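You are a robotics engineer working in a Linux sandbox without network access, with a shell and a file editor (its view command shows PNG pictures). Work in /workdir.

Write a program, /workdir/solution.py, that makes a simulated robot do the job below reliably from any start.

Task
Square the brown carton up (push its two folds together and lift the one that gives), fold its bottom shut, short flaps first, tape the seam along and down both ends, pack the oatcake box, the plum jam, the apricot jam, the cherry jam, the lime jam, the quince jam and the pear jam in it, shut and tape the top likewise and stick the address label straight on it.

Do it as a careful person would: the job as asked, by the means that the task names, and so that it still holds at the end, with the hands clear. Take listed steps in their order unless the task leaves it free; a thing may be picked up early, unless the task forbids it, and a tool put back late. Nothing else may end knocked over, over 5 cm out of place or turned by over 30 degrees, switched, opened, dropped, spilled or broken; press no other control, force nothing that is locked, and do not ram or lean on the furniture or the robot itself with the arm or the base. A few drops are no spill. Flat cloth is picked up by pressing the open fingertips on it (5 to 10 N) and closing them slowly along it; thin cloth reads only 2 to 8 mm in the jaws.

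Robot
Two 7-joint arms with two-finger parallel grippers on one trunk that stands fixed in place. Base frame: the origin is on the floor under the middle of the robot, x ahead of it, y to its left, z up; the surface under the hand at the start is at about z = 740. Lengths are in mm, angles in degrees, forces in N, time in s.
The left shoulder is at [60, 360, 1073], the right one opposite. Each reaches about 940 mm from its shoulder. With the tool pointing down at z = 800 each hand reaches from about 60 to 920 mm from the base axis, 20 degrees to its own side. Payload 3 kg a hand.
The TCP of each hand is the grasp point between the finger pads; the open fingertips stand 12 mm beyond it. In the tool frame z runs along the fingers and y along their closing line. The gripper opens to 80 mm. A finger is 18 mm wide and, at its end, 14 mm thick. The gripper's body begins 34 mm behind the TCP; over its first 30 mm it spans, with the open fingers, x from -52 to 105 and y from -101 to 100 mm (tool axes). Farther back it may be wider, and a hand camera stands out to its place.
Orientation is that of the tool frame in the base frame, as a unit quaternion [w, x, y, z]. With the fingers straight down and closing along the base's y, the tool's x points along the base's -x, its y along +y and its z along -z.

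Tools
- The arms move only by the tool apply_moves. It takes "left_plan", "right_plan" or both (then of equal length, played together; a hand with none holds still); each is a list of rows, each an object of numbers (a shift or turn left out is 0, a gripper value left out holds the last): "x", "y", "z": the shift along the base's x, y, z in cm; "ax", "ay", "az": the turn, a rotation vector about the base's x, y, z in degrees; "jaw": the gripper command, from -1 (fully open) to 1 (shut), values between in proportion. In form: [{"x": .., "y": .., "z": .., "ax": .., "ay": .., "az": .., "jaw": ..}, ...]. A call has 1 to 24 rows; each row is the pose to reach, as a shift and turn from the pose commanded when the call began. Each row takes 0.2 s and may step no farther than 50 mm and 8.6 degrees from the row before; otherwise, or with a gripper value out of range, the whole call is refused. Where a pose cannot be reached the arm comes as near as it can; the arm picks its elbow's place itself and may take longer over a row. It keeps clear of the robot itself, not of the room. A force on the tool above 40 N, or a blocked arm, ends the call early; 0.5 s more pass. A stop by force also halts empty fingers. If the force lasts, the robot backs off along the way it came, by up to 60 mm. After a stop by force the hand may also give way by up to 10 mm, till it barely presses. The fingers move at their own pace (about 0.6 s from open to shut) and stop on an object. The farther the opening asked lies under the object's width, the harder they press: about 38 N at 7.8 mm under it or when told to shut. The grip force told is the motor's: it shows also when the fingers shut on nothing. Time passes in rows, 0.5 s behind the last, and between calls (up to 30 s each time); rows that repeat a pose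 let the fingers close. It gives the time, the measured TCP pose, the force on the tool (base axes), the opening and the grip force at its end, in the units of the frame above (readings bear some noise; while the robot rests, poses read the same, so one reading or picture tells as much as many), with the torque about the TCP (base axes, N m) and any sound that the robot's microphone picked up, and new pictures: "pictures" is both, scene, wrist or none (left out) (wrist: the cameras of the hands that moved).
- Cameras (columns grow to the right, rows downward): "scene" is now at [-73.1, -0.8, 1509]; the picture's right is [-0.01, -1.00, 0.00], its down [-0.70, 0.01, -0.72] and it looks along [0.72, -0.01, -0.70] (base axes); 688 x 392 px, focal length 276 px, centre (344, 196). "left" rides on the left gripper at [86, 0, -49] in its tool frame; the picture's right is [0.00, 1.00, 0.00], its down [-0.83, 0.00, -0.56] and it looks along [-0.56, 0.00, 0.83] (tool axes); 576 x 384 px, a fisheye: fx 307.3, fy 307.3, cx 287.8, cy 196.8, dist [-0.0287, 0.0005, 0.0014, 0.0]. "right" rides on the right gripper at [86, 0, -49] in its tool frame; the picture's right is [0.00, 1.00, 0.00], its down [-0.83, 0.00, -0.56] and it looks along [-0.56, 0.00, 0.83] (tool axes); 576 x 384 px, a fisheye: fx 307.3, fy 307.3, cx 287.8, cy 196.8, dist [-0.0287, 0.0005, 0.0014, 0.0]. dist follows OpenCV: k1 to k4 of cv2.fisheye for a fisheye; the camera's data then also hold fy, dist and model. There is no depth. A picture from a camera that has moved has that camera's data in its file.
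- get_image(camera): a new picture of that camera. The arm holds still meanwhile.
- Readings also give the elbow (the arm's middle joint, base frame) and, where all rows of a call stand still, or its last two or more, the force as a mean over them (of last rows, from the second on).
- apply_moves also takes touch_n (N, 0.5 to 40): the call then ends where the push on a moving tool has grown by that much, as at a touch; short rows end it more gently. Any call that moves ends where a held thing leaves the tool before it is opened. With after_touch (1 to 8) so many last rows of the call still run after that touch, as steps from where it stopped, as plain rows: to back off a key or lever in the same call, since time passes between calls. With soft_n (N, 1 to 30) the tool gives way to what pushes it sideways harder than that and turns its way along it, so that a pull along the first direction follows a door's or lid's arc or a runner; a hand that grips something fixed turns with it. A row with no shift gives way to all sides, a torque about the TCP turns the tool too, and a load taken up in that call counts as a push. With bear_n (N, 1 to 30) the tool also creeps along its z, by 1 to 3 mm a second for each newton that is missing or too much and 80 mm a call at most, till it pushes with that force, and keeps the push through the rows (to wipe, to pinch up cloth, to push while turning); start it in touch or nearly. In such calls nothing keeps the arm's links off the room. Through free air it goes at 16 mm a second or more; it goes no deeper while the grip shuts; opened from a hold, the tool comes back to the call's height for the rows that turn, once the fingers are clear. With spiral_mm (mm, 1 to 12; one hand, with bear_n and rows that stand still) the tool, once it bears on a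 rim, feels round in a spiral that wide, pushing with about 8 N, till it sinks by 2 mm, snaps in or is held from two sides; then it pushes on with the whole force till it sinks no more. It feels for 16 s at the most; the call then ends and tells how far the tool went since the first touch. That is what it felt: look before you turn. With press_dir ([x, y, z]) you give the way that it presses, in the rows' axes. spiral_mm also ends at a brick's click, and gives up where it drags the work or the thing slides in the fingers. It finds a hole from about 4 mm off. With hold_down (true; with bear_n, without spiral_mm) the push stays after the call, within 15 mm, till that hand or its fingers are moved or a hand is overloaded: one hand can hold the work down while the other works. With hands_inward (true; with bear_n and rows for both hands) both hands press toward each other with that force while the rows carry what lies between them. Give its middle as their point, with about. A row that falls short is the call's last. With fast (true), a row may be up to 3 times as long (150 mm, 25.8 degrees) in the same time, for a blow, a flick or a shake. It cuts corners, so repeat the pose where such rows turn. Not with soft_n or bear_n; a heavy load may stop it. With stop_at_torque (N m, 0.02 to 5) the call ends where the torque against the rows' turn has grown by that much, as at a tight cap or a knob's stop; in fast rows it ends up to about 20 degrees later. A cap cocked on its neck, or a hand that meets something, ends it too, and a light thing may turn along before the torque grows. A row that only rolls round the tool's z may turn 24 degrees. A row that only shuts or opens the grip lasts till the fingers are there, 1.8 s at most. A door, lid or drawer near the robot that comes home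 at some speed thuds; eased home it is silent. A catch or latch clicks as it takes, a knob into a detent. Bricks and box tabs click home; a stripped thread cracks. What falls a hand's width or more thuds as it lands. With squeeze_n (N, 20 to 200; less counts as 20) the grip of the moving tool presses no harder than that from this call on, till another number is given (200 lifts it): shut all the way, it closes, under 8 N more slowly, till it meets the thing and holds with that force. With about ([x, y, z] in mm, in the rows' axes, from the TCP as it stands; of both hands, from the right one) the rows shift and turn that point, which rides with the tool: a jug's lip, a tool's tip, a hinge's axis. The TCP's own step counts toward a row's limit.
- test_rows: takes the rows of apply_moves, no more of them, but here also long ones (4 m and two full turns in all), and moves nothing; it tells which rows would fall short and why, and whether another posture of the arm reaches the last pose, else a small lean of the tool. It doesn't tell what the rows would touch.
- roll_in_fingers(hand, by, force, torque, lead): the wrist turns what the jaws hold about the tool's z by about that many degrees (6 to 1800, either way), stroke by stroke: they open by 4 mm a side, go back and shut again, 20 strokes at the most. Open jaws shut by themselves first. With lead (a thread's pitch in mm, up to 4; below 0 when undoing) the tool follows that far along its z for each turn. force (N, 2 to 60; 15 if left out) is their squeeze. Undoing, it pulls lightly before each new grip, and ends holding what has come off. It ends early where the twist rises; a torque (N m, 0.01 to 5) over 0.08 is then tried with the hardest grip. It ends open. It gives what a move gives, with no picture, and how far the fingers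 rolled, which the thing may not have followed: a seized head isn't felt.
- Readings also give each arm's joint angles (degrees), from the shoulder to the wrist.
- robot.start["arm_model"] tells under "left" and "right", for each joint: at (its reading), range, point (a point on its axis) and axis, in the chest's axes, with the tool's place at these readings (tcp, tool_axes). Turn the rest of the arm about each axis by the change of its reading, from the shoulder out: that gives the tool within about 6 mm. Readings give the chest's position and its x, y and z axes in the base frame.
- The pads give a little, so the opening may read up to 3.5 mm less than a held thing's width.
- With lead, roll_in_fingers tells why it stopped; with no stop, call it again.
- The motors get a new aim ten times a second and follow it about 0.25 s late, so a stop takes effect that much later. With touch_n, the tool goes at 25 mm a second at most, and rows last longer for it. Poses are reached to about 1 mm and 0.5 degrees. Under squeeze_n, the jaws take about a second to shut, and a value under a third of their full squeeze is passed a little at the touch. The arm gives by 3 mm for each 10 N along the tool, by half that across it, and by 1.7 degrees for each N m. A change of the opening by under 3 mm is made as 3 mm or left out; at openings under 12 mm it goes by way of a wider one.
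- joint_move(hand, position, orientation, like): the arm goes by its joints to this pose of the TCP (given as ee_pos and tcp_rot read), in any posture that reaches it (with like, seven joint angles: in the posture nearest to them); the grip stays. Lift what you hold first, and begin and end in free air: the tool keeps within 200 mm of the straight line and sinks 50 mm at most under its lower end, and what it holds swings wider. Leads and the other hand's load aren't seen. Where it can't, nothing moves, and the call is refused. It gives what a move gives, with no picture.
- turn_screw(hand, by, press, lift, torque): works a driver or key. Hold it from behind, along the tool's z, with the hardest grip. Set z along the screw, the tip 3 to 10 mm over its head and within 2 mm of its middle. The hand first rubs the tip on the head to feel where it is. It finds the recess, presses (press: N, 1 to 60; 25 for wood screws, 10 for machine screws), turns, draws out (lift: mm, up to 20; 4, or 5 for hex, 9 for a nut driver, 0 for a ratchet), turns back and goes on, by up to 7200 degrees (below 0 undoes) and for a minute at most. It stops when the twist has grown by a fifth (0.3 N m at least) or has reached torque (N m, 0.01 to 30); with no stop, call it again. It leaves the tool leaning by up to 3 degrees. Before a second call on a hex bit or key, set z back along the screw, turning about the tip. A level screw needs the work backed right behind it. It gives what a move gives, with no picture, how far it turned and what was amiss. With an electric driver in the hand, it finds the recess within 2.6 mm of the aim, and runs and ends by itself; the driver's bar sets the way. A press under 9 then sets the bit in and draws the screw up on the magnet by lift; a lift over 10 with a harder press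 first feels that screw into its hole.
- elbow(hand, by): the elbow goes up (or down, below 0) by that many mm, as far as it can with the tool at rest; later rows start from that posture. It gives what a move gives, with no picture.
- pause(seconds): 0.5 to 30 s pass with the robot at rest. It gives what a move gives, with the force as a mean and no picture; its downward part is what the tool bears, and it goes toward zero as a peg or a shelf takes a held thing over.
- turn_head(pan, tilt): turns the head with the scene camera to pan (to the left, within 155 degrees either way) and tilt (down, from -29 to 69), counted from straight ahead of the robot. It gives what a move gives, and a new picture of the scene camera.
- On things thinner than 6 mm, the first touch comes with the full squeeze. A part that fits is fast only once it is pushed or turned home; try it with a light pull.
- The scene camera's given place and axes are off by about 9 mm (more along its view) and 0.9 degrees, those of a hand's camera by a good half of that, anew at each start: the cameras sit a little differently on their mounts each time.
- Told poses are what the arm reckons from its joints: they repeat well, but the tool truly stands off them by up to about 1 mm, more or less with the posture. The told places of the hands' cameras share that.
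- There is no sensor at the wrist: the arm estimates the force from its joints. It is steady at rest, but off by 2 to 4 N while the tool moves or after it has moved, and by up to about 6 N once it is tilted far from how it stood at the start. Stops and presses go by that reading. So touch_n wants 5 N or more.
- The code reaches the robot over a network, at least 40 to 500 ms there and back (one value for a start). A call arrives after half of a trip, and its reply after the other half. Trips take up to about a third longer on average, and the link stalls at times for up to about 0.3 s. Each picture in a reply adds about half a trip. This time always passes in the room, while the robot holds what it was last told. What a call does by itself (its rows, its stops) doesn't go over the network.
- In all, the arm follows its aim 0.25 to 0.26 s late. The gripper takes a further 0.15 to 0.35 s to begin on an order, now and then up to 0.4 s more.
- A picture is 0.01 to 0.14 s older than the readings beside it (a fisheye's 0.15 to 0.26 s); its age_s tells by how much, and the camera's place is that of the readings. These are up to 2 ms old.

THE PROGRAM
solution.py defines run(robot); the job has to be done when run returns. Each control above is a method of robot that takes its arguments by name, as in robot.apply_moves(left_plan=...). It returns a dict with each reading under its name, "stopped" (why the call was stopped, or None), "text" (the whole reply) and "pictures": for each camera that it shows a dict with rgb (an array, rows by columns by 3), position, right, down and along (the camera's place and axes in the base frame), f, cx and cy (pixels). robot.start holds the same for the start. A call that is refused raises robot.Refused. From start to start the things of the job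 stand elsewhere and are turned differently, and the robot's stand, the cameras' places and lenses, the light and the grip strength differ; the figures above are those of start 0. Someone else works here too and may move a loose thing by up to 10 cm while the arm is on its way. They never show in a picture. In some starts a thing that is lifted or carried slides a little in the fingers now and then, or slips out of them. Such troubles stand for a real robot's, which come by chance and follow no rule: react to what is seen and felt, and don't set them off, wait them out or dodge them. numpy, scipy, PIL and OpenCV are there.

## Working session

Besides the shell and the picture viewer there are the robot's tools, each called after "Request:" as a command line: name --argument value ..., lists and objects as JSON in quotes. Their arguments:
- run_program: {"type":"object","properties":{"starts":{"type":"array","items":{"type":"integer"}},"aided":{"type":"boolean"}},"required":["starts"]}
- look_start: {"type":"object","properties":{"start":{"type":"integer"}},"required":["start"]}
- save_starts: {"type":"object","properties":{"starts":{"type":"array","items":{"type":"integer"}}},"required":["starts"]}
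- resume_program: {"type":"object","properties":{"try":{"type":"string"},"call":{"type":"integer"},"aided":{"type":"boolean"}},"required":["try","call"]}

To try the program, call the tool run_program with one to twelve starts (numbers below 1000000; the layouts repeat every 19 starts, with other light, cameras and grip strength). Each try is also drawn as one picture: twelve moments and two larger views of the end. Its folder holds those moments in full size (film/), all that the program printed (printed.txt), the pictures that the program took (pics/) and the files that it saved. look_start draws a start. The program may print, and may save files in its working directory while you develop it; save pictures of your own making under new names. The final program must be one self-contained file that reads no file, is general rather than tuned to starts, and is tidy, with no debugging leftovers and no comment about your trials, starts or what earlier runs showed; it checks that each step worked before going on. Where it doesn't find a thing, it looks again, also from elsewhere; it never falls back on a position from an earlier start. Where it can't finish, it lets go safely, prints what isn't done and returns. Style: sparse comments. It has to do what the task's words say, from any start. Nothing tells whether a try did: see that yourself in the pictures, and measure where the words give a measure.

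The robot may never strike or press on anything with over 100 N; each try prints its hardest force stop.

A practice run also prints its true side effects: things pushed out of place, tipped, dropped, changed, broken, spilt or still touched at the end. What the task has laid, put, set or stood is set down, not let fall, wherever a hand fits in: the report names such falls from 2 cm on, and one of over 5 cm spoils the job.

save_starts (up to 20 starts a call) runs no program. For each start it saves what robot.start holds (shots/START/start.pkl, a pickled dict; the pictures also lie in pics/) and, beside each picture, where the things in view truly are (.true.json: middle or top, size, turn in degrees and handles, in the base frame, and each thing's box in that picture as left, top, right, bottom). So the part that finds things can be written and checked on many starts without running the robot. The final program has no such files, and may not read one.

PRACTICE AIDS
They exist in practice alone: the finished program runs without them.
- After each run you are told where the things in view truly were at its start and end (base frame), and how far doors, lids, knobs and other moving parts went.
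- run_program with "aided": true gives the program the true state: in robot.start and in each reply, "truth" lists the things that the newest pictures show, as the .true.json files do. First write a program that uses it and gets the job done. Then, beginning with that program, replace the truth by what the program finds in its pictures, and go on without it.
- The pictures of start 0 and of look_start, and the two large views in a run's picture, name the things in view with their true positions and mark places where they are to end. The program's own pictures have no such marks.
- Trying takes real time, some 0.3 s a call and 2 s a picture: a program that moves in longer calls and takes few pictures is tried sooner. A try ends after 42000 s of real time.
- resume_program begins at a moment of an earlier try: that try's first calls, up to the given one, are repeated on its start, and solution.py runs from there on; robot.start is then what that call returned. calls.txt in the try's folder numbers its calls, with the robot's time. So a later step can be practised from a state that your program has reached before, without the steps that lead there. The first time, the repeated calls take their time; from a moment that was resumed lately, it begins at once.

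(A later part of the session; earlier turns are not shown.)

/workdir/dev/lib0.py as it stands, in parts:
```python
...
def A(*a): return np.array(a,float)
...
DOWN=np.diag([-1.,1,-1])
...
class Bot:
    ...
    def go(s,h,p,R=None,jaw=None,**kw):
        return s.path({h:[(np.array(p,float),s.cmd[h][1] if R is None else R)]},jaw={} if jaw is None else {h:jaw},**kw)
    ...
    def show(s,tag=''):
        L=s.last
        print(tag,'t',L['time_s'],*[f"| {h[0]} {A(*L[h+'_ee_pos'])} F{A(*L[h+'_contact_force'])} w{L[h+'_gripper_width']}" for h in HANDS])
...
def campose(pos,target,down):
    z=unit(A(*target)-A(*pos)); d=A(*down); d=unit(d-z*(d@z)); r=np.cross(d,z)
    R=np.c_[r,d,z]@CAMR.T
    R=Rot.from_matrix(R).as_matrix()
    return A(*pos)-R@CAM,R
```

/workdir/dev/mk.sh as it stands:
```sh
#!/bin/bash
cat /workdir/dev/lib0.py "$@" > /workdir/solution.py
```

Request:
run_program --starts '[0]' --aided true

```text
start 0: the program ran to its end; ended at 12 s after 6 calls; force stops 0; side effects: none; picture: runs/002_start0/film.png
truly, at the start (base frame, mm): oatcake box middle [719.0, 250.0, 770.0], turned 57.0 degrees; brown carton inside top [675.0, 70.0, 828.0], turned -90.0 degrees; plum jam middle [765.0, 368.0, 772.0], turned 77.0 degrees; apricot jam middle [563.0, 234.0, 772.0], turned 22.0 degrees; cherry jam middle [625.0, 432.0, 772.0], turned -41.0 degrees; lime jam middle [599.0, -341.0, 772.0], turned 100.0 degrees; quince jam middle [593.0, -466.0, 772.0], turned -20.0 degrees; pear jam middle [690.0, -287.0, 772.0], turned -75.0 degrees; address label middle [845.0, 295.0, 815.0], turned -90.0 degrees; brown carton back bottom flap middle [626.0, -100.0, 752.0], turned to 0.0 degrees (shut 90.0, open 0.0); brown carton back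 wall middle [720.0, -100.0, 752.0], turned to 178.0 degrees (shut 90.0, open 0.0); brown carton back top flap middle [814.0, -100.0, 752.0], turned to 0.0 degrees (shut 90.0, open 0.0); blue tape gun middle [834.0, -371.0, 769.0], turned 10.0 degrees; brown carton left bottom flap middle [630.0, 105.0, 749.0], turned to 0.0 degrees (shut 90.0, open 0.0); brown carton left wall middle [720.0, 105.0, 749.0], turned to 2.0 degrees (shut 90.0, open 0.0); brown carton front bottom flap middle [626.0, 70.0, 742.0], turned to 0.0 degrees (shut 90.0, open 0.0)
truly, at the end (base frame, mm): brown carton middle [720.0, 70.0, 742.0], turned -90.0 degrees; oatcake box middle [719.0, 250.0, 770.0], turned 57.0 degrees; brown carton inside top [675.0, 70.0, 828.0], turned -90.0 degrees; plum jam middle [765.0, 368.0, 772.0], turned 77.0 degrees; apricot jam middle [563.0, 234.0, 772.0], turned 22.0 degrees; cherry jam middle [625.0, 432.0, 772.0], turned -41.0 degrees; lime jam middle [599.0, -341.0, 772.0], turned 100.0 degrees; quince jam middle [593.0, -466.0, 772.0], turned -20.0 degrees; pear jam middle [690.0, -287.0, 772.0], turned -75.0 degrees; address label middle [845.0, 295.0, 815.0], turned -90.0 degrees; blue tape gun middle [834.0, -371.0, 769.0], turned 10.0 degrees; label feeder middle [871.0, 295.0, 777.0], turned -90.0 degrees; brown carton left top flap middle [810.0, 105.0, 749.0], turned to 0.0 degrees (shut 90.0, open 0.0); brown carton left wall middle [720.0, 105.0, 749.0], turned to 2.0 degrees (shut 90.0, open 0.0); brown carton right top flap middle [810.0, -135.0, 745.0], turned to -0.0 degrees (shut 90.0, open 0.0); brown carton front top flap middle [814.0, 70.0, 742.0], turned to 0.0 degrees (shut 90.0, open 0.0)
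truly, parts that move: brown carton back bottom flap turns from 90 (shut) to 0 (open) degrees: 0 at the start, 0 to 0 on the way, 0 at the end; brown carton back wall turns from 90 (shut) to 0 (open) degrees: 178 at the start, 178 to 178 on the way, 178 at the end; brown carton back top flap turns from 90 (shut) to 0 (open) degrees: 0 at the start, 0 to 0 on the way, 0 at the end; brown carton left bottom flap turns from 90 (shut) to 0 (open) degrees: 0 at the start, 0 to 0 on the way, 0 at the end; brown carton left wall turns from 90 (shut) to 0 (open) degrees: 2 at the start, 2 to 2 on the way, 2 at the end; brown carton front bottom flap turns from 90 (shut) to 0 (open) degrees: 0 at the start, 0 to 0 on the way, 0 at the end; brown carton front top flap turns from 90 (shut) to 0 (open) degrees: 0 at the start, 0 to 0 on the way, 0 at the end; brown carton left top flap turns from 90 (shut) to 0 (open) degrees: 0 at the start, 0 to 0 on the way, 0 at the end
0.0, 742.0], "size": [240.0, 101.0, 4.0], "yaw": -90.0, "tilt": 0, "foot_top_z": [740.0, 743.0]}, {"name": "oatcake box", "centre": [719.0, 250.0, 770.0], "size": [100.0, 40.0, 60.0], "yaw": 57.0, "tilt": 0, "foot_top_z": [740.0, 800.0]}, {"name": "brown carton inside", "top": [675.0, 70.0, 828.0], "size": [228.0, 158.0], "yaw": -90.0}, {"name": "plum jam", "centre": [765.0, 368.0, 772.0], "size": [50.0, 50.0, 64.0], "yaw": 77.0, "tilt": 0, "foot_top_z": [740.0, 804.0]}, {"name": "apricot jam", "centre": [563.0, 234.0, 772.0], "size": [50.0, 50.0, 64.0], "yaw": 22.0, "tilt": 0, "foot_top_z": [740.0, 804.0]}, {"name": "cherry jam", "centre": [625.0, 432.0, 772.0], "size": [50.0, 50.0, 64.0], "yaw": -41.0, "tilt": 0, "foot_top_z": [740.0, 804.0]}, {"name": "lime jam", "centre": [599.0, -341.0, 772.0], "size": [50.0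, 50.0, 64.0], "yaw": 100.0, "tilt": 0, "foot_top_z": [740.0, 804.0]}, {"name": "quince jam", "centre": [593.0, -466.0, 772.0], "size": [50.0, 50.0, 64.0], "yaw": -20.0, "tilt": 0, "foot_top_z": [740.0, 804.0]}, {"name": "pear jam", "centre": [690.0, -287.0, 772.0], "size": [50.0, 50.0, 64.0], "yaw": -75.0, "tilt": 0, "foot_top_z": [740.0, 804.0]}, {"name": "address label", "centre": [845.0, 295.0, 815.0], "size": [76.0, 114.0, 0.0], "yaw": -90.0, "tilt": 0, "foot_top_z": [814.0, 816.0]}, {"name": "blue tape gun", "centre": [834.0, -371.0, 769.0], "size": [307.0, 125.0, 58.0], "yaw": 10.0, "tilt": 0, "foot_top_z": [740.0, 798.0], "handles": [[745.0, -404.0, 769.0]]}, {"name": "label feeder", "centre": [871.0, 295.0, 777.0], "size": [120.0, 118.0, 75.0], "yaw": -90.0, "tilt": 0, "foot_top_z": [740.0, 815.0]}, {"name": "brown carton left top flap", "centre": [810.0, 105.0, 749.0], "handles": [[845.0, 105.0, 749.0]], "moves": "turns", "axis": [0.0, 1.0, -0.03], "pivot": [767.0, 105.0, 749.0], "now": 0.0, "shut_open": [90.0, 0.0]}, {"name": "brown carton left wall", "centre": [720.0, 105.0, 749.0], "moves": "turns", "axis": [-1.0, 0.0, 0.0], "pivot": [720.0, 20.0, 750.0], "now": 2.0, "shut_open": [90.0, 0.0]}, {"name": "brown carton right top flap", "centre": [810.0, -135.0, 745.0], "handles": [[845.0, -135.0, 745.0]], "moves": "turns", "axis": [0.0, -1.0, 0.03], "pivot": [767.0, -135.0, 745.0], "now": -0.0, "shut_open": [90.0, 0.0]}, {"name": "brown carton front top flap", "centre": [814.0, 70.0, 742.0], "handles": [[849.0, 70.0, 742.0]], "moves": "turns", "axis": [0.0, -1.0, 0.0], "pivot": [771.0, 70.0, 742.0], "now": 0.0, "shut_open": [90.0, 0.0]}]
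```

```bash
cd /workdir; ls runs/002_start0 runs/002_start0/*/; cat runs/002_start0/calls.txt; head -c 600 runs/002_start0/printed.txt; cat > dev/sheet.py <<'EOF'
import sys
from PIL import Image,ImageDraw
# sheet.py cols scale files...
cols=int(sys.argv[1]); sc=float(sys.argv[2]); ims=[]
for f in sys.argv[3:]:
    f,*c=f.split('@'); a=Image.open(f).convert('RGB')
    if c: a=a.crop(tuple(map(int,c[0].split(','))))
    a=a.resize((int(a.width*sc),int(a.height*sc)),Image.LANCZOS); ImageDraw.Draw(a).text((3,3),f.split('/')[-1],fill=(255,255,0)); ims.append(a)
w=max(a.width for a in ims);h=max(a.height for a in ims)
W=Image.new('RGB',(w*min(cols,len(ims)),h*((len(ims)+cols-1)//cols)))
for i,a in enumerate(ims): W.paste(a,((i%cols)*w,(i//cols)*h))
W.save('/workdir/v/a.png')
EOF
python3 dev/sheet.py 2 1.5 $(ls runs/002_start0/pics/*.png | grep -v scene| grep -v 000_)
```

```text
runs/002_start0:
calls.txt
film
film.png
pics
printed.txt
solution.py

runs/002_start0/film/:
00_0s.png
01_0s.png
02_6s.png
03_6s.png
04_6s.png
05_6s.png
06_12s.png
07_12s.png
08_12s.png
09_12s.png
10_12s.png
11_12s.png

runs/002_start0/pics/:
000_left.json
000_left.png
000_right.json
000_right.png
000_scene.json
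000_scene.png
002_right.json
002_right.png
003_right.json
003_right.png
005_right.json
005_right.png
006_left.json
006_left.png
007_scene.json
007_scene.png
1 1.4 s apply_moves
2 3.7 s apply_moves
3 6.4 s apply_moves
4 7.8 s apply_moves
5 10.3 s apply_moves
6 11.6 s turn_head
/workdir/runs/002_start0 True ['Refused', 'start']
[{"name": "oatcake box", "centre": [719.0, 250.0, 770.0], "size": [100.0, 40.0, 60.0], "yaw": 57.0, 
[ 858.9  -60.  1034.7]
time_s: 3.7
left_ee_pos: [549.4, 399.9, 1099.9]
left_tcp_rot: [0.0, -0.001, 1.0, 0.0]
left_contact_force: [1.0, 1.4, -0.4]
left_wrist_torque: [-0.16, 0.11, -0.07]
left_gripper_width: 80.0
left_finger_force: 0.0
left_joint angles: [-0.3, -10.9, -4.1, 126.5, -0.9, 64.3, -3.9]
left_elbow: [81.1, 366.2, 1398.9]
right_ee_pos: [858.4, -59.8, 1035.9]
right_tcp_rot: [0.279, 0.002, 0.96, 0.002]
right_contact_force: [-1.6, -2.3, -0
```

View /workdir/v/a.png

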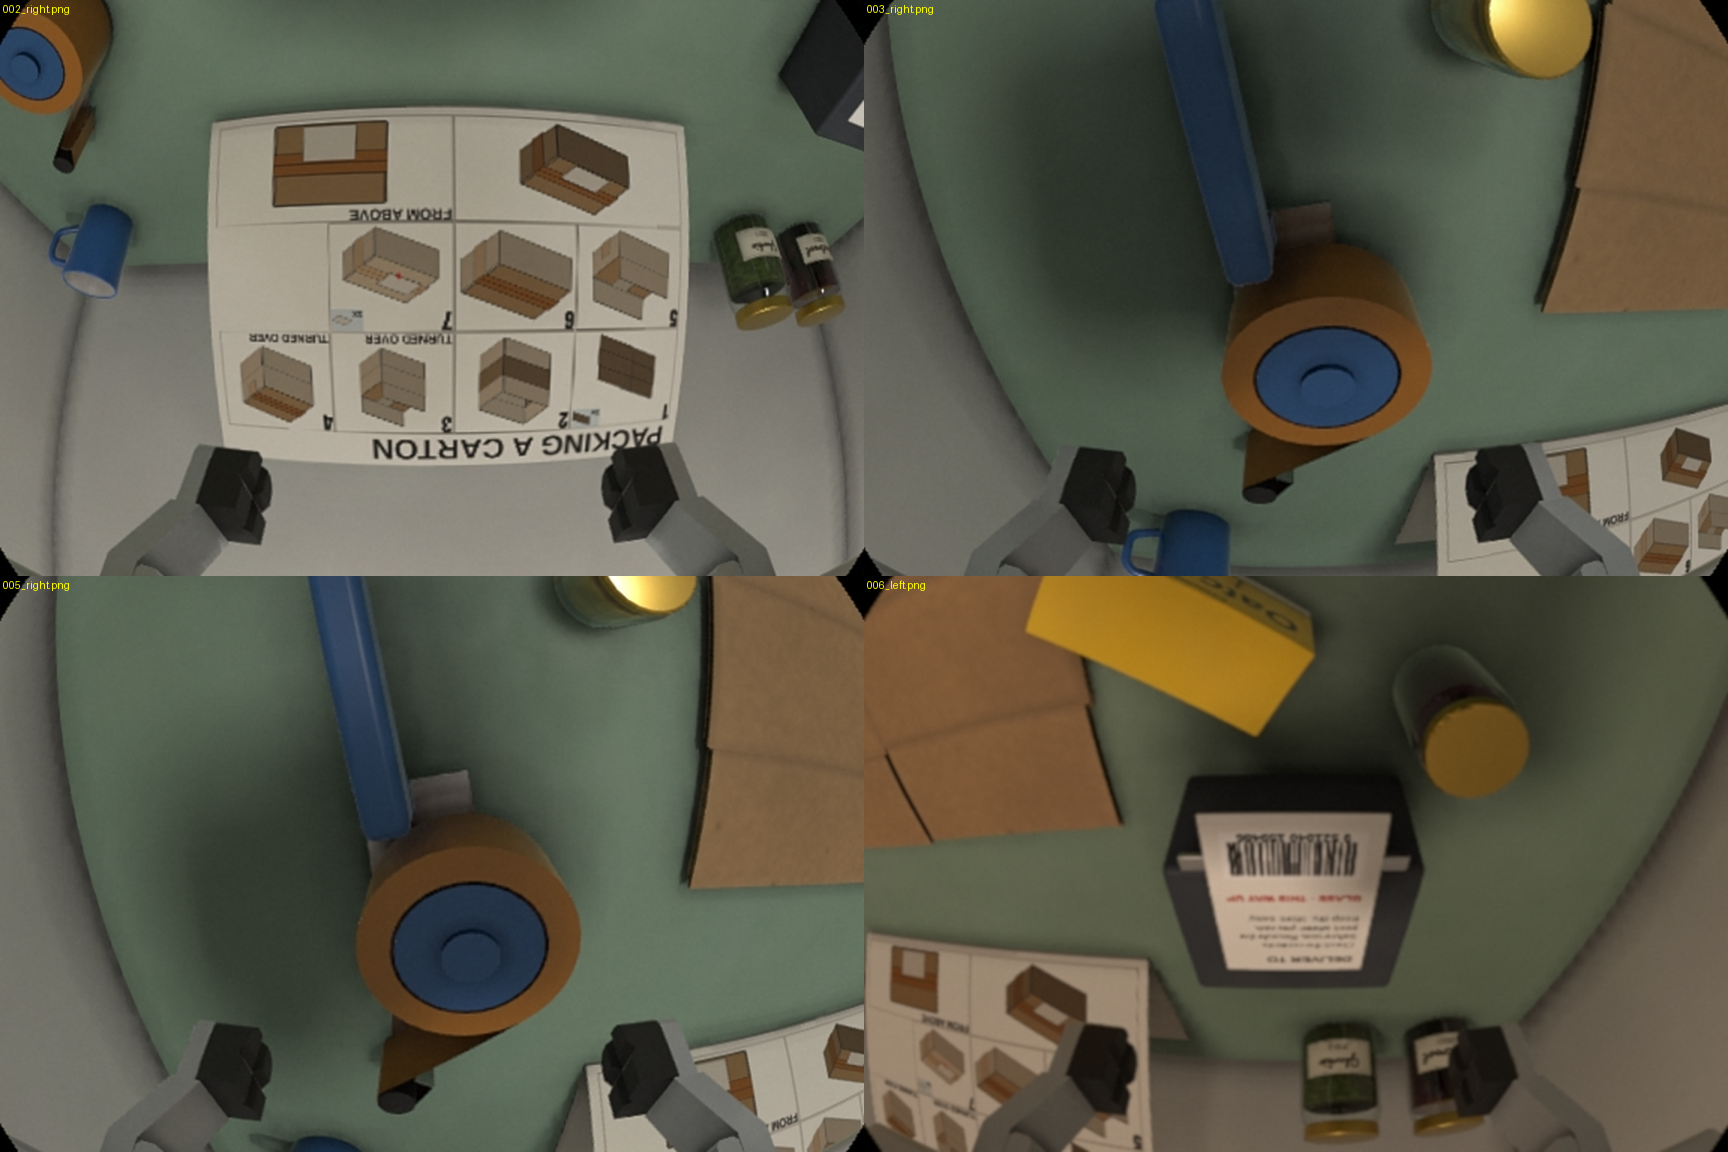

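```bash
cd /workdir; cat > dev/e1.py <<'EOF'
def run(robot):
    b=Bot(robot)
    b.go('left',(550,450,1100),DOWN)
    for y,z in [(-100,930),(50,930),(-20,830)]:
        p,R=campose((880,y,z+60),(1060,y,z),(0,0,1)); print(p)
        b.go('right',p,R,pictures='wrist'); b.show()
    b.go('right',(750,-200,1050),DOWN)
    p,R=campose((850,-190,860),(850,-371,760),(0,0,1)); print(p)
    b.go('right',p+A(0,0,100),R)
    b.go('right',p,R,pictures='wrist'); b.show()
    b.go('right',p+A(0,0,100),R)
    b.go('right',(750,-300,1050),DOWN)
    p,R=campose((850,-560,860),(850,-371,760),(0,0,1)); print(p)
    b.go('right',p+A(0,0,100),R)
    b.go('right',p,R,pictures='wrist'); b.show()
    p,R=campose((830,100,850),(845,295,810),(0,0,1)); print(p)
    b.go('left',(700,200,1050),DOWN)
    b.go('left',p+A(0,0,100),R)
    b.go('left',p,R,pictures='wrist'); b.show()
EOF
dev/mk.sh dev/e1.py
```

```text
(no output)
```

Request:
run_program --starts '[0]'

```text
start 0: the program ran to its end; ended at 34 s after 14 calls; force stops 1, the hardest at 52 N; side effects: none; picture: runs/003_start0/film.png
truly, at the start (base frame, mm): oatcake box middle [719.0, 250.0, 770.0], turned 57.0 degrees; brown carton inside top [675.0, 70.0, 828.0], turned -90.0 degrees; plum jam middle [765.0, 368.0, 772.0], turned 77.0 degrees; apricot jam middle [563.0, 234.0, 772.0], turned 22.0 degrees; cherry jam middle [625.0, 432.0, 772.0], turned -41.0 degrees; lime jam middle [599.0, -341.0, 772.0], turned 100.0 degrees; quince jam middle [593.0, -466.0, 772.0], turned -20.0 degrees; pear jam middle [690.0, -287.0, 772.0], turned -75.0 degrees; address label middle [845.0, 295.0, 815.0], turned -90.0 degrees; brown carton back bottom flap middle [626.0, -100.0, 752.0], turned to 0.0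 degrees (shut 90.0, open 0.0); brown carton back wall middle [720.0, -100.0, 752.0], turned to 178.0 degrees (shut 90.0, open 0.0); brown carton back top flap middle [814.0, -100.0, 752.0], turned to 0.0 degrees (shut 90.0, open 0.0); blue tape gun middle [834.0, -371.0, 769.0], turned 10.0 degrees; brown carton left bottom flap middle [630.0, 105.0, 749.0], turned to 0.0 degrees (shut 90.0, open 0.0); brown carton left wall middle [720.0, 105.0, 749.0], turned to 2.0 degrees (shut 90.0, open 0.0); brown carton front bottom flap middle [626.0, 70.0, 742.0], turned to 0.0 degrees (shut 90.0, open 0.0)
truly, at the end (base frame, mm): oatcake box middle [719.0, 250.0, 770.0], turned 57.0 degrees; brown carton inside top [675.0, 70.0, 828.0], turned -90.0 degrees; plum jam middle [765.0, 368.0, 772.0], turned 77.0 degrees; apricot jam middle [563.0, 234.0, 772.0], turned 22.0 degrees; cherry jam middle [625.0, 432.0, 772.0], turned -41.0 degrees; lime jam middle [599.0, -341.0, 772.0], turned 100.0 degrees; quince jam middle [593.0, -466.0, 772.0], turned -20.0 degrees; pear jam middle [690.0, -287.0, 772.0], turned -75.0 degrees; address label middle [845.0, 295.0, 815.0], turned -90.0 degrees; blue tape gun middle [834.0, -371.0, 769.0], turned 10.0 degrees; label feeder middle [871.0, 295.0, 777.0], turned -90.0 degrees; brown carton left top flap middle [810.0, 105.0, 749.0], turned to 0.0 degrees (shut 90.0, open 0.0); brown carton front top flap middle [814.0, 70.0, 742.0], turned to 0.0 degrees (shut 90.0, open 0.0); brown carton left wall middle [720.0, 105.0, 749.0], turned to 2.0 degrees (shut 90.0, open 0.0); brown carton left bottom flap middle [630.0, 105.0, 749.0], turned to 0.0 degrees (shut 90.0, open 0.0); brown carton front bottom flap middle [626.0, 70.0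, 742.0], turned to 0.0 degrees (shut 90.0, open 0.0)
truly, parts that move: brown carton back bottom flap turns from 90 (shut) to 0 (open) degrees: 0 at the start, 0 to 0 on the way, 0 at the end; brown carton back wall turns from 90 (shut) to 0 (open) degrees: 178 at the start, 178 to 178 on the way, 178 at the end; brown carton back top flap turns from 90 (shut) to 0 (open) degrees: 0 at the start, 0 to 0 on the way, 0 at the end; brown carton left bottom flap turns from 90 (shut) to 0 (open) degrees: 0 at the start, 0 to 0 on the way, 0 at the end; brown carton left wall turns from 90 (shut) to 0 (open) degrees: 2 at the start, 2 to 2 on the way, 2 at the end; brown carton front bottom flap turns from 90 (shut) to 0 (open) degrees: 0 at the start, 0 to 0 on the way, 0 at the end; brown carton front top flap turns from 90 (shut) to 0 (open) degrees: 0 at the start, 0 to 0 on the way, 0 at the end; brown carton left top flap turns from 90 (shut) to 0 (open) degrees: 0 at the start, 0 to 0 on the way, 0 at the end
[ 978.1 -100.  1003.3]
off right [-54.2 -20.9   7.2] 5.7 
 t 4.5 | l [ 549.9  449.9 1099.8] F[0.4 2.1 0.3] w80.0 | r [ 923.9 -120.9 1010.5] F[-1.9 -1.3 -1.4] w80.0
[ 978.1   50.  1003.3]
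off right [ -55.4 -168.     7.2] 5.7 
 t 5.5 | l [ 549.9  450.  1099.7] F[0.4 2.  0.1] w80.0 | r [ 922.7 -118.  1010.5] F[-1.2 -2.3 -1.3] w80.0
[978.1 -20.  903.3]
off right [ -55.4 -168.3    7.6] 5.7 
 t 7.4 | l [ 550.   449.7 1099.8] F[ 0.5  1.7 -1. ] w80.0 | r [ 922.7 -188.3  910.9] F[-1.7 -1.6 -0.6] w80.0
off right [ -55.3 -167.7    7.7] 5.4 
[ 850.  -288.9  855.3]
off right [ -55.5 -167.9    7.2] 5.7 
off right [ -54.8 -168.1    8. ] 5.7 
 t 14.8 | l [ 549.6  450.  1099.9] F[ 0.   1.5 -1.4] w80.0 | r [ 795.2 -457.   863.3] F[-1.7 -1.7  0.8] w80.0
off right [ -55.4 -167.5    6.7] 5.8 
off right [ -54.7 -167.6    7.5] 5.5 
[ 850.  -461.1  857. ]
STOP stopped in row 7 (right hand): the force on the tool passed its limit at 52 N (the readings are from after the stop); the commanded pose is now the measured one
off right [-7.3 -3.3  8.6] 3.2 
 t 24.6 | l [ 549.9  450.2 1099.8] F[-0.1  2.3 -1.1] w80.0 | r [ 842.7 -464.4  865.6] F[-1.3 -0.4 -0.9] w80.0
[837.3 195.5 875. ]
off left [-13.    0.3   4.7] 7.8 
off left [-12.6  -0.3   5.5] 7.8 
 t 34.2 | l [824.7 195.2 880.5] F[-1.2  0.9  2.2] w80.0 | r [ 843.1 -464.8  865.7] F[-0.4  0.4 -1.2] w80.0
```

```bash
cd /workdir; R=$(ls -d runs/* | tail -1); cat $R/printed.txt;python3 dev/sheet.py 2 1.5 $(ls $R/pics/*.png | grep -v scene| grep -v 000_)
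```

```text
[ 978.1 -100.  1003.3]
off right [-54.2 -20.9   7.2] 5.7 
 t 4.5 | l [ 549.9  449.9 1099.8] F[0.4 2.1 0.3] w80.0 | r [ 923.9 -120.9 1010.5] F[-1.9 -1.3 -1.4] w80.0
[ 978.1   50.  1003.3]
off right [ -55.4 -168.     7.2] 5.7 
 t 5.5 | l [ 549.9  450.  1099.7] F[0.4 2.  0.1] w80.0 | r [ 922.7 -118.  1010.5] F[-1.2 -2.3 -1.3] w80.0
[978.1 -20.  903.3]
off right [ -55.4 -168.3    7.6] 5.7 
 t 7.4 | l [ 550.   449.7 1099.8] F[ 0.5  1.7 -1. ] w80.0 | r [ 922.7 -188.3  910.9] F[-1.7 -1.6 -0.6] w80.0
off right [ -55.3 -167.7    7.7] 5.4 
[ 850.  -288.9  855.3]
off right [ -55.5 -167.9    7.2] 5.7 
off right [ -54.8 -168.1    8. ] 5.7 
 t 14.8 | l [ 549.6  450.  1099.9] F[ 0.   1.5 -1.4] w80.0 | r [ 795.2 -457.   863.3] F[-1.7 -1.7  0.8] w80.0
off right [ -55.4 -167.5    6.7] 5.8 
off right [ -54.7 -167.6    7.5] 5.5 
[ 850.  -461.1  857. ]
STOP stopped in row 7 (right hand): the force on the tool passed its limit at 52 N (the readings are from after the stop); the commanded pose is now the measured one
off right [-7.3 -3.3  8.6] 3.2 
 t 24.6 | l [ 549.9  450.2 1099.8] F[-0.1  2.3 -1.1] w80.0 | r [ 842.7 -464.4  865.6] F[-1.3 -0.4 -0.9] w80.0
[837.3 195.5 875. ]
off left [-13.    0.3   4.7] 7.8 
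off left [-12.6  -0.3   5.5] 7.8 
 t 34.2 | l [824.7 195.2 880.5] F[-1.2  0.9  2.2] w80.0 | r [ 843.1 -464.8  865.7] F[-0.4  0.4 -1.2] w80.0
```

View /workdir/v/a.png

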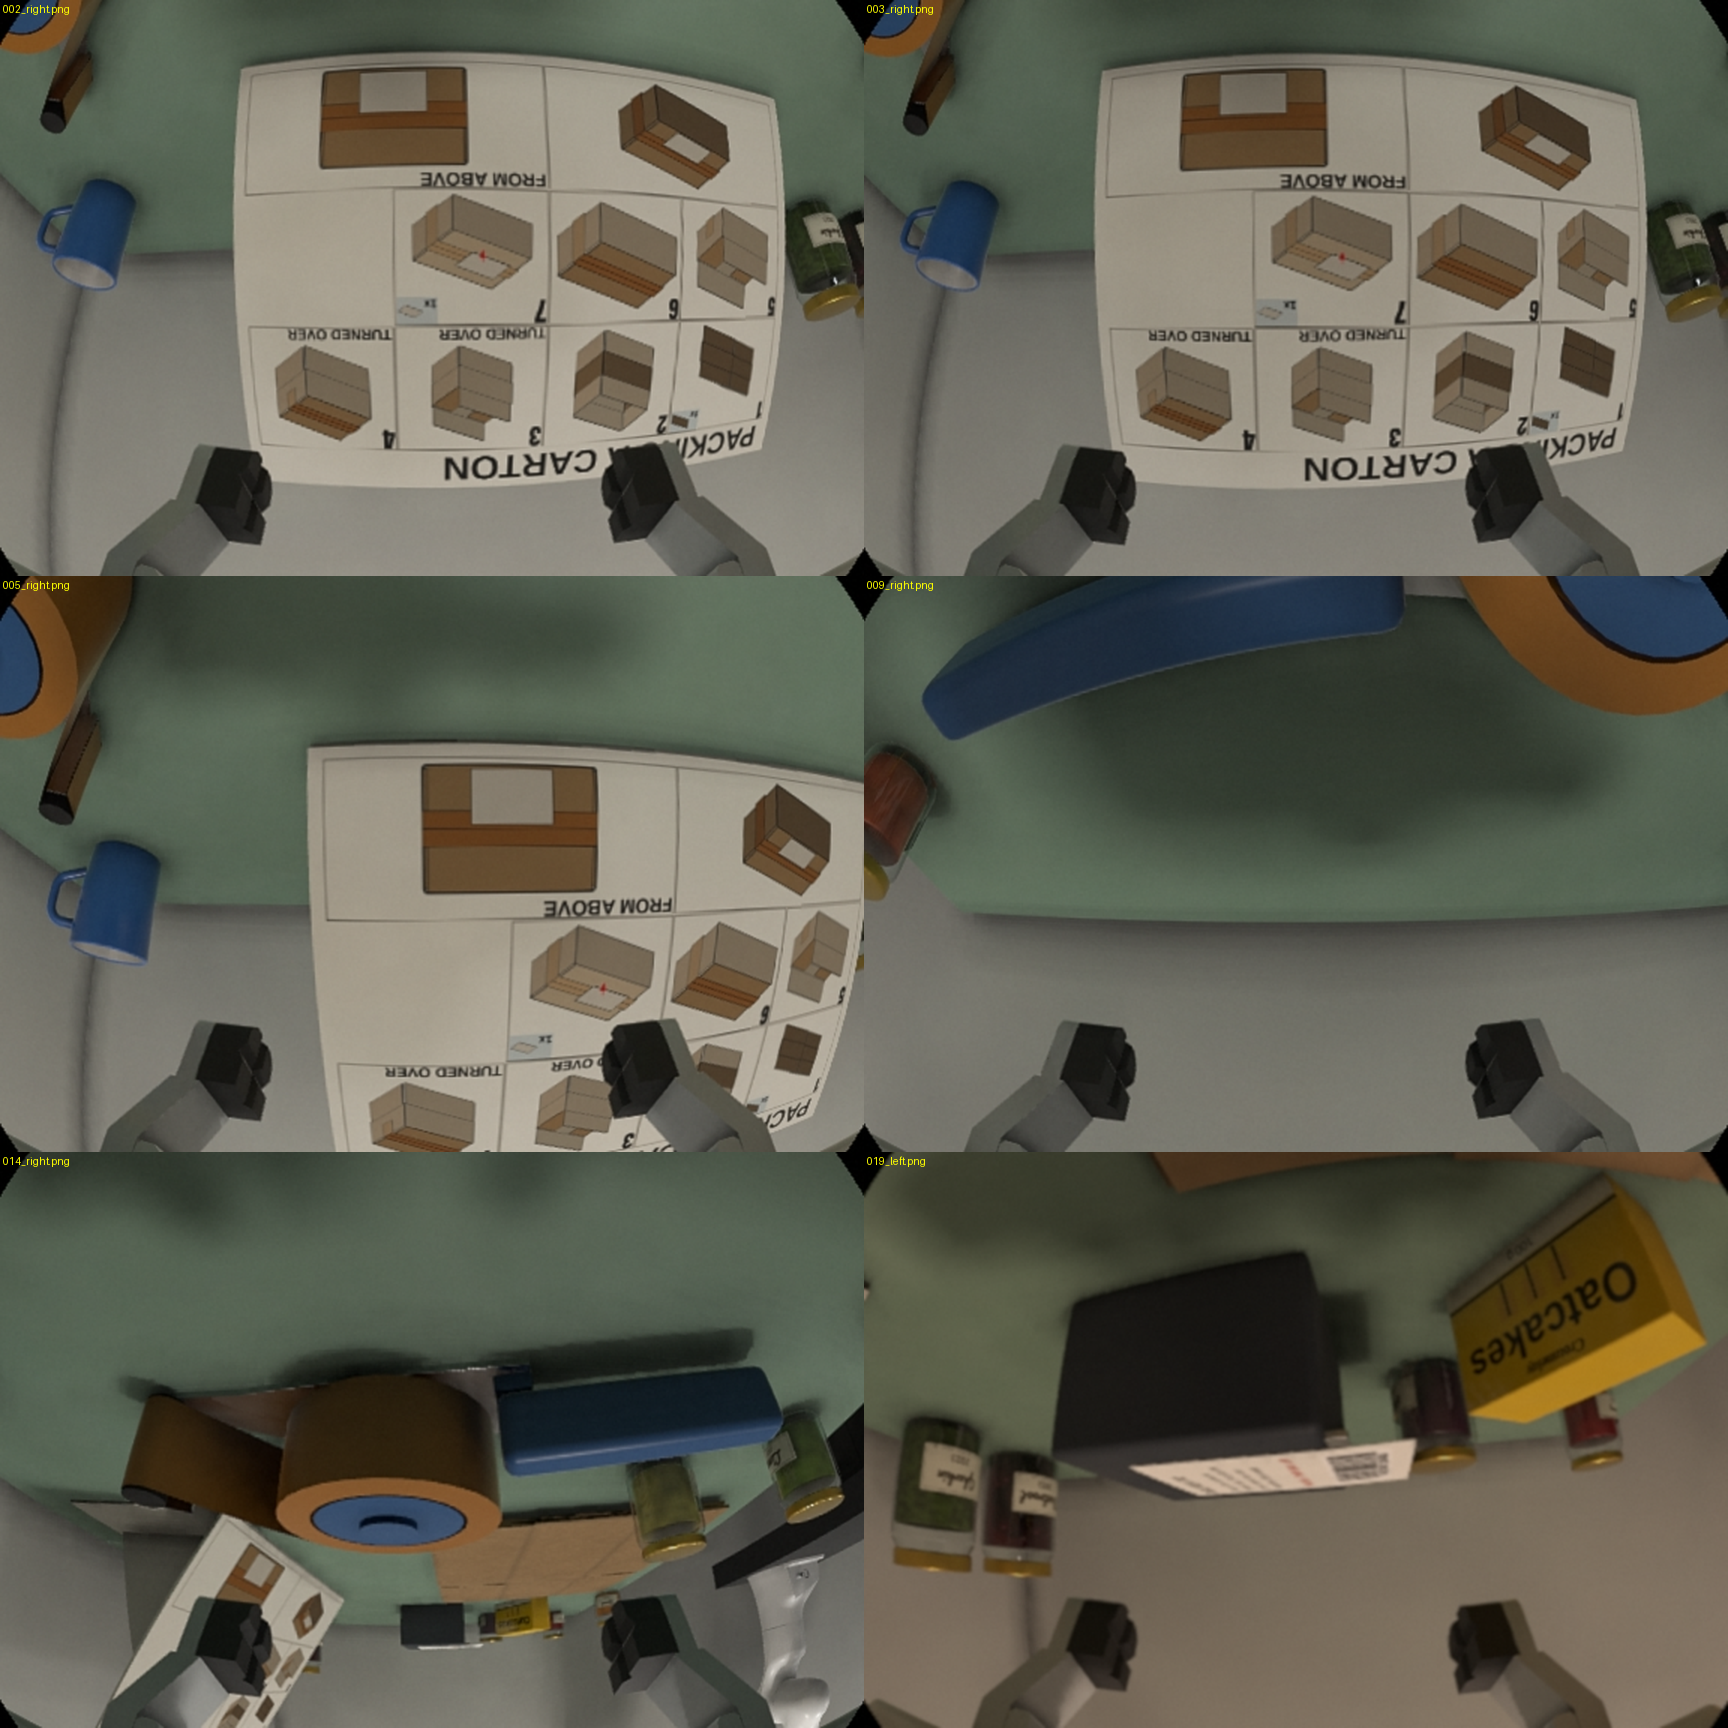

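```bash
cd /workdir; cat > dev/lib0.py <<'EOF'
import numpy as np, cv2, time, json, os, sys
from scipy.spatial.transform import Rotation as Rot
np.set_printoptions(precision=1,suppress=True,linewidth=200)
HANDS=('left','right')
L,R_='left','right'
def A(*a): return np.array(a,float)
def norm(v): return float(np.linalg.norm(v))
def unit(v): v=np.asarray(v,float); return v/np.linalg.norm(v)
def rot(axis,deg):
    x,y,z=unit(axis); a=np.radians(deg); K=np.array([[0,-z,y],[z,0,-x],[-y,x,0]])
    return np.eye(3)+np.sin(a)*K+(1-np.cos(a))*K@K
def Rx(d): return rot((1,0,0),d)
def Ry(d): return rot((0,1,0),d)
def Rz(d): return rot((0,0,1),d)
def cs(d): return np.cos(np.radians(d))
def sn(d): return np.sin(np.radians(d))
DOWN=np.diag([-1.,1,-1])
def q2R(q): return Rot.from_quat([q[1],q[2],q[3],q[0]]).as_matrix()
def R2q(R): x,y,z,w=Rot.from_matrix(R).as_quat(); return [float(w),float(x),float(y),float(z)]
def rv(R): return np.degrees(Rot.from_matrix(R).as_rotvec())
def tool(z,x):
    z=unit(z); x=np.asarray(x,float); x=unit(x-z*(x@z)); return np.c_[x,np.cross(z,x),z]
class Arm:
    def __init__(s,m,chest):
        s.at=A(*m['at']); s.lo,s.hi=np.array(m['range']).T; s.pt=np.array(m['point'])+chest
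        s.ax=np.array([unit(a) for a in m['axis']]); s.tcp=A(*m['tcp'])+chest; s.R=Rot.from_matrix(np.array(m['tool_axes']).T).as_matrix()
    def fk(s,q):
        R=np.eye(3); t=np.zeros(3); P=[];X=[]
        for i in range(7):
            P.append(R@s.pt[i]+t); X.append(R@s.ax[i]); Q=rot(s.ax[i],q[i]-s.at[i])
            t=t+R@(s.pt[i]-Q@s.pt[i]); R=R@Q
        return R@s.tcp+t,R@s.R,np.array(P),np.array(X)
    def ik(s,p,R,q0,it=60,pull=0.03,margin=2):
        q=np.array(q0,float); mid=(s.lo+s.hi)/2; half=(s.hi-s.lo)/2
        for k in range(it):
            a,B,P,X=s.fk(q); e=np.r_[p-a,np.radians(rv(R@B.T))*300]
            if norm(e)<.3 and k>it/3: break
            J=np.r_[np.cross(X,a-P).T,X.T*300]*np.pi/180
            u=(q-mid)/half; g=-u**7*half*pull*(k<it*.6)
            free=np.ones(7)
            for _ in range(2):
                Jf=J*free; Ji=Jf.T@np.linalg.inv(Jf@Jf.T+.05*np.eye(6)); d=Ji@e+(g-Ji@(Jf@g))*free
                bad=((q+d>s.hi-margin)&(q>=s.hi-margin-1e-6))|((q+d<s.lo+margin)&(q<=s.lo+margin+1e-6))
                if not bad.any(): break
                free[bad]=0
            d*=min(1,15/max(1e-9,abs(d).max())); q=np.clip(q+d,s.lo+margin,s.hi-margin)
        a,B,_,_=s.fk(q)
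        return q,norm(np.r_[p-a,np.radians(rv(R@B.T))*300])
    def slack(s,q): return float(np.minimum(q-s.lo,s.hi-q).min())
class Bot:
    def __init__(s,robot):
        s.r=robot; s.last=robot.start; s.cmd={}; s.sync()
        if 'arm_model' in robot.start: s.arm={h:Arm(robot.start['arm_model'][h],A(*robot.start['chest position'])) for h in HANDS}
    def meas(s,h): return np.array(s.last[h+'_ee_pos']),q2R(s.last[h+'_tcp_rot'])
    def q(s,h): return A(*s.last[h+'_joint angles'])
    def sync(s,hs=HANDS):
        for h in hs: s.cmd[h]=s.meas(h)
    def force(s,h): return np.array(s.last[h+'_contact_force'])
    def width(s,h): return s.last[h+'_gripper_width']
    def notes(s):
        return ' / '.join(l for l in s.last['text'].split('\n') if not l.startswith(('time_s','left_','right_','chest','head','truth')))[:400]
    def path(s,paths,step=40,astep=7,jaw={},hold=0,**kw):
        cur={h:s.cmd[h] for h in paths}; rows={h:[] for h in paths}
        for i in range(len(next(iter(paths.values())))):
            n=1
            for h in paths:
                p,R=paths[h][i][:2]
                n=max(n,int(np.ceil(norm(p-cur[h][0])/step)),int(np.ceil(norm(rv(R@cur[h][1].T))/astep)))
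            for h in paths:
                p,R=paths[h][i][:2]; p0,R0=cur[h]; w=rv(R@R0.T)
                for k in range(1,n+1):
                    rows[h].append((p0+(p-p0)*k/n,Rot.from_rotvec(np.radians(w)*k/n).as_matrix()@R0))
                cur[h]=(np.array(p,float),R)
        for h in paths: rows[h]+=[rows[h][-1]]*hold
        N=len(next(iter(rows.values()))); i=0
        while i<N:
            m=min(N-i,20); args={}
            for h in paths:
                p0,R0=s.cmd[h]; Ls=[]
                for p,R in rows[h][i:i+m]:
                    d=(p-p0)/10; w=rv(R@R0.T)
                    row=dict(x=d[0],y=d[1],z=d[2],ax=w[0],ay=w[1],az=w[2])
                    if h in jaw: row['jaw']=jaw[h]
                    Ls.append({k:float(v) for k,v in row.items()})
                args[h+'_plan']=Ls
            k2=dict(kw)
            if i+m<N: k2.pop('pictures',None)
            s.last=s.r.apply_moves(**args,**k2)
            nt=s.notes()
            if nt.strip(' /'): print('  note:',nt)
            if s.last['stopped']:
                s.sync(paths); return False
            for h in paths:
                s.cmd[h]=rows[h][i+m-1]
                e=s.meas(h)[0]-s.cmd[h][0]; a=norm(rv(s.meas(h)[1]@s.cmd[h][1].T))
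                if 'bear_n' in kw or 'soft_n' in kw: s.sync([h])
                elif norm(e)>3+.35*norm(s.force(h)) or a>2+2*norm(s.last[h+'_wrist_torque']): print('  off',h,e,round(a,1),s.q(h)); s.sync([h])
            i+=m
        return True
    def go(s,h,p,R=None,jaw=None,**kw):
        return s.path({h:[(np.array(p,float),s.cmd[h][1] if R is None else R)]},jaw={} if jaw is None else {h:jaw},**kw)
    def by(s,h,d,**kw): return s.go(h,s.cmd[h][0]+A(*d),**kw)
    def go2(s,pl,Rl,pr,Rr,**kw):
        return s.path({'left':[(np.array(pl,float),Rl)],'right':[(np.array(pr,float),Rr)]},**kw)
    def jm(s,h,p,R,like=None):
        s.last=s.r.joint_move(hand=h,position=[float(v) for v in p],orientation=R2q(R),**({} if like is None else {'like':[float(v) for v in like]})); s.sync([h])
    def jaw(s,h,j,n=1,**kw):
        s.last=s.r.apply_moves(**{k+'_plan':[{'jaw':j}]*n for k in ([h] if isinstance(h,str) else h)},**kw)
    def pic(s,c):
        r=s.r.get_image(camera=c); s.truth=r.get('truth'); return r['pictures'][c]
    def show(s,tag=''):
        L=s.last
        print(tag,'t',L['time_s'],*[f"| {h[0]} {A(*L[h+'_ee_pos'])} F{A(*L[h+'_contact_force'])} w{L[h+'_gripper_width']}" for h in HANDS])
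    def tr(s,*keys,cam='scene'):
        s.pic(cam); out=[]
        for t in s.truth or []:
            n=t['name'].replace('brown carton','C')
            if any(k in n for k in keys) or not keys and n[0]=='C':
                if 'now' in t: out.append(''.join(w[0] if w!='back' else 'k' for w in n.split()[1:])+f"={t['now']:.0f}")
                elif 'centre' in t: out.append(f"{n} {[int(v) for v in t['centre']]} y{t['yaw']:.0f} t{t['tilt']}")
        print('   T:',' '.join(sorted(out)))
CAM=A(86,0,-49); CAMR=np.array([[0,1,0],[-.8275,0,-.5614],[-.5614,0,.8275]]).T
def campose(pos,target,down):
    z=unit(A(*target)-A(*pos)); d=A(*down); d=unit(d-z*(d@z)); r=np.cross(d,z)
    R=np.c_[r,d,z]@CAMR.T
    R=Rot.from_matrix(R).as_matrix()
    return A(*pos)-R@CAM,R
EOF
cat > dev/e1.py <<'EOF'
def run(robot):
    b=Bot(robot)
    b.go('left',(550,450,1100),DOWN)
    Rg=Rz(14)@DOWN
    b.go('right',(745,-404,900),Rg,jaw=-.5)
    b.go('right',(745,-404,772),Rg,pictures='wrist');b.show()
    b.jaw('right',1);b.show()
    b.go('right',(745,-404,1000),Rg,pictures='wrist',hold=3);b.show(); print(b.last['right_wrist_torque'])
    b.tr('gun')
    b.go('right',(450,-150,1000),Rz(50)@DOWN);b.show();b.tr('gun')
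    c=A(450,-150,1000)+Rz(50)@A(190,20,0); print(c)
    for pos,dn in [(c+A(-20,160,0),(0,0,1)),(c+A(-130,90,10),(0,0,1)),(c+A(0,30,160),(0,-1,0))]:
        p,R=campose(pos,c,dn); print(p)
        b.go('left',p+A(0,60,60),R)
        b.go('left',p,R,pictures='wrist')
        b.go('left',p+A(0,60,60),R)
    b.go('left',(550,450,1100),DOWN)
    b.go('right',(350,-100,1150),Rz(90)@DOWN);b.show()
    b.go('right',(350,-100,1200),Ry(-90)@Rz(76)@DOWN);b.show();b.tr('gun')
EOF
dev/mk.sh dev/e1.py; cat > dev/last.sh <<'EOF'
#!/bin/bash
ls -d /workdir/runs/* | tail -1
EOF
chmod +x dev/last.sh
```

```text
(no output)
```

Request:
run_program --starts '[0]' --aided true

```text
start 0: the program ran to its end; ended at 41 s after 21 calls; force stops 0; side effects: parcel gun is still touched; picture: runs/004_start0/film.png
truly, at the start (base frame, mm): oatcake box middle [719.0, 250.0, 770.0], turned 57.0 degrees; brown carton inside top [675.0, 70.0, 828.0], turned -90.0 degrees; plum jam middle [765.0, 368.0, 772.0], turned 77.0 degrees; apricot jam middle [563.0, 234.0, 772.0], turned 22.0 degrees; cherry jam middle [625.0, 432.0, 772.0], turned -41.0 degrees; lime jam middle [599.0, -341.0, 772.0], turned 100.0 degrees; quince jam middle [593.0, -466.0, 772.0], turned -20.0 degrees; pear jam middle [690.0, -287.0, 772.0], turned -75.0 degrees; address label middle [845.0, 295.0, 815.0], turned -90.0 degrees; brown carton back bottom flap middle [626.0, -100.0, 752.0], turned to 0.0 degrees (shut 90.0, open 0.0); brown carton back wall middle [720.0, -100.0, 752.0], turned to 178.0 degrees (shut 90.0, open 0.0); brown carton back top flap middle [814.0, -100.0, 752.0], turned to 0.0 degrees (shut 90.0, open 0.0); blue tape gun middle [834.0, -371.0, 769.0],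 turned 10.0 degrees; brown carton left bottom flap middle [630.0, 105.0, 749.0], turned to 0.0 degrees (shut 90.0, open 0.0); brown carton left wall middle [720.0, 105.0, 749.0], turned to 2.0 degrees (shut 90.0, open 0.0); brown carton front bottom flap middle [626.0, 70.0, 742.0], turned to 0.0 degrees (shut 90.0, open 0.0)
truly, at the end (base frame, mm): oatcake box middle [719.0, 250.0, 770.0], turned 57.0 degrees; brown carton inside top [675.0, 70.0, 828.0], turned -90.0 degrees; plum jam middle [765.0, 368.0, 772.0], turned 77.0 degrees; apricot jam middle [563.0, 234.0, 772.0], turned 22.0 degrees; cherry jam middle [625.0, 432.0, 772.0], turned -41.0 degrees; lime jam middle [599.0, -341.0, 772.0], turned 100.0 degrees; quince jam middle [593.0, -466.0, 772.0], turned -20.0 degrees; pear jam middle [690.0, -287.0, 772.0], turned -75.0 degrees; address label middle [845.0, 295.0, 815.0], turned -90.0 degrees; blue tape gun middle [416.0, -27.0, 1199.0], turned 47.0 degrees; brown carton left bottom flap middle [630.0, 105.0, 749.0], turned to 0.0 degrees (shut 90.0, open 0.0); brown carton front bottom flap middle [626.0, 70.0, 742.0], turned to 0.0 degrees (shut 90.0, open 0.0); brown carton left wall middle [720.0, 105.0, 749.0], turned to 2.0 degrees (shut 90.0, open 0.0)
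truly, parts that move: brown carton back bottom flap turns from 90 (shut) to 0 (open) degrees: 0 at the start, 0 to 0 on the way, 0 at the end; brown carton back wall turns from 90 (shut) to 0 (open) degrees: 178 at the start, 178 to 178 on the way, 178 at the end; brown carton back top flap turns from 90 (shut) to 0 (open) degrees: 0 at the start, 0 to 0 on the way, 0 at the end; brown carton left bottom flap turns from 90 (shut) to 0 (open) degrees: 0 at the start, 0 to 0 on the way, 0 at the end; brown carton left wall turns from 90 (shut) to 0 (open) degrees: 2 at the start, 2 to 2 on the way, 2 at the end; brown carton front bottom flap turns from 90 (shut) to 0 (open) degrees: 0 at the start, 0 to 0 on the way, 0 at the end; brown carton right wall turns from 90 (shut) to 0 (open) degrees: 2 at the start, 2 to 2 on the way, 2 at the end; brown carton right top flap turns from 90 (shut) to 0 (open) degrees: -0 at the start, -0 to -0 on the way, -0 at the end
  note: left joints allow a turn about the tool's z of: [200.0, -130.0]
  note: right joints allow a turn about the tool's z of: [160.0, -220.0]
  note: right joints allow a turn about the tool's z of: [160.0, -220.0]
 t 5.3 | l [ 549.6  449.9 1099.8] F[1.7 2.2 0.5] w80.0 | r [ 744.7 -404.3  772.3] F[-0.5 -1.  -0.1] w60.2
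 t 6.9 | l [ 549.7  449.7 1099.8] F[1.7 2.  0.6] w80.0 | r [ 744.5 -404.3  772. ] F[ 0.9 -2.   0.2] w22.1
  note: right joints allow a turn about the tool's z of: [150.0, -210.0]
 t 9.3 | l [ 549.9  449.8 1099.7] F[ 2.3  1.8 -0.1] w80.0 | r [ 745.2 -404.3 1000.3] F[-0.3 -0.5 -4.6] w22.1
[-0.03, 0.41, -0.01]
   T: blue tape gun [809, -370, 934] y14 t42
  note: right joints allow a turn about the tool's z of: [150.0, -190.0]
 t 12.5 | l [ 549.6  449.8 1099.8] F[1.3 2.8 0.3] w80.0 | r [ 449.4 -150.6 1000. ] F[-0.4 -0.8 -4.9] w22.1
   T: blue tape gun [482, -85, 934] y50 t41
[ 556.8    8.4 1000. ]
[ 547.8   80.3 1043.7]
  note: left joints allow a turn about the tool's z of: [90.0, -230.0]
  note: left joints allow a turn about the tool's z of: [90.0, -230.0]
  note: left joints allow a turn about the tool's z of: [90.0, -230.0]
[ 502.    46.4 1048. ]
  note: left joints allow a turn about the tool's z of: [360.0, -200.0]
  note: left joints allow a turn about the tool's z of: [150.0, -270.0]
  note: left joints allow a turn about the tool's z of: [360.0, -200.0]
[ 556.8  -20.9 1080.7]
  note: left joints allow a turn about the tool's z of: [180.0, -160.0]
  note: left joints allow a turn about the tool's z of: [110.0, 0.0]
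  note: left joints allow a turn about the tool's z of: [180.0, -160.0]
  note: left joints allow a turn about the tool's z of: [220.0, -140.0] / the left forearm leant on something, up to 65 N / stops so far: 1 / stopped in row 8 (left hand): the arm was blocked (forearm on something outside); the commanded pose is now the measured one
  note: right joints allow a turn about the tool's z of: [230.0, -220.0] / stops so far: 1
 t 36.9 | l [ 553.1  228.7 1122.4] F[ 0.   2.9 -0.7] w80.0 | r [ 349.3  -99.4 1149.9] F[-1.3 -2.  -5.2] w22.1
  note: right joints allow a turn about the tool's z of: [180.0, -40.0] / stops so far: 1
 t 40.3 | l [ 553.3  229.1 1122.2] F[ 1.1  2.2 -0.4] w80.0 | r [ 349.8  -98.7 1199.5] F[-1.6 -1.7 -5. ] w22.1
   T: blue tape gun [416, -27, 1199] y47 t80
```

```bash
cd /workdir; R=$(dev/last.sh); ls $R/pics/*.png | xargs -n1 basename | tr '\n' ' ';python3 dev/sheet.py 2 1.3 $(ls $R/pics/*.png | grep -v scene| grep -v 000_) $(ls $R/pics/*scene.png|tail -1)
```

```text
000_left.png 000_right.png 000_scene.png 003_right.png 006_right.png 007_scene.png 009_scene.png 011_left.png 015_left.png 019_left.png 026_scene.png 
```

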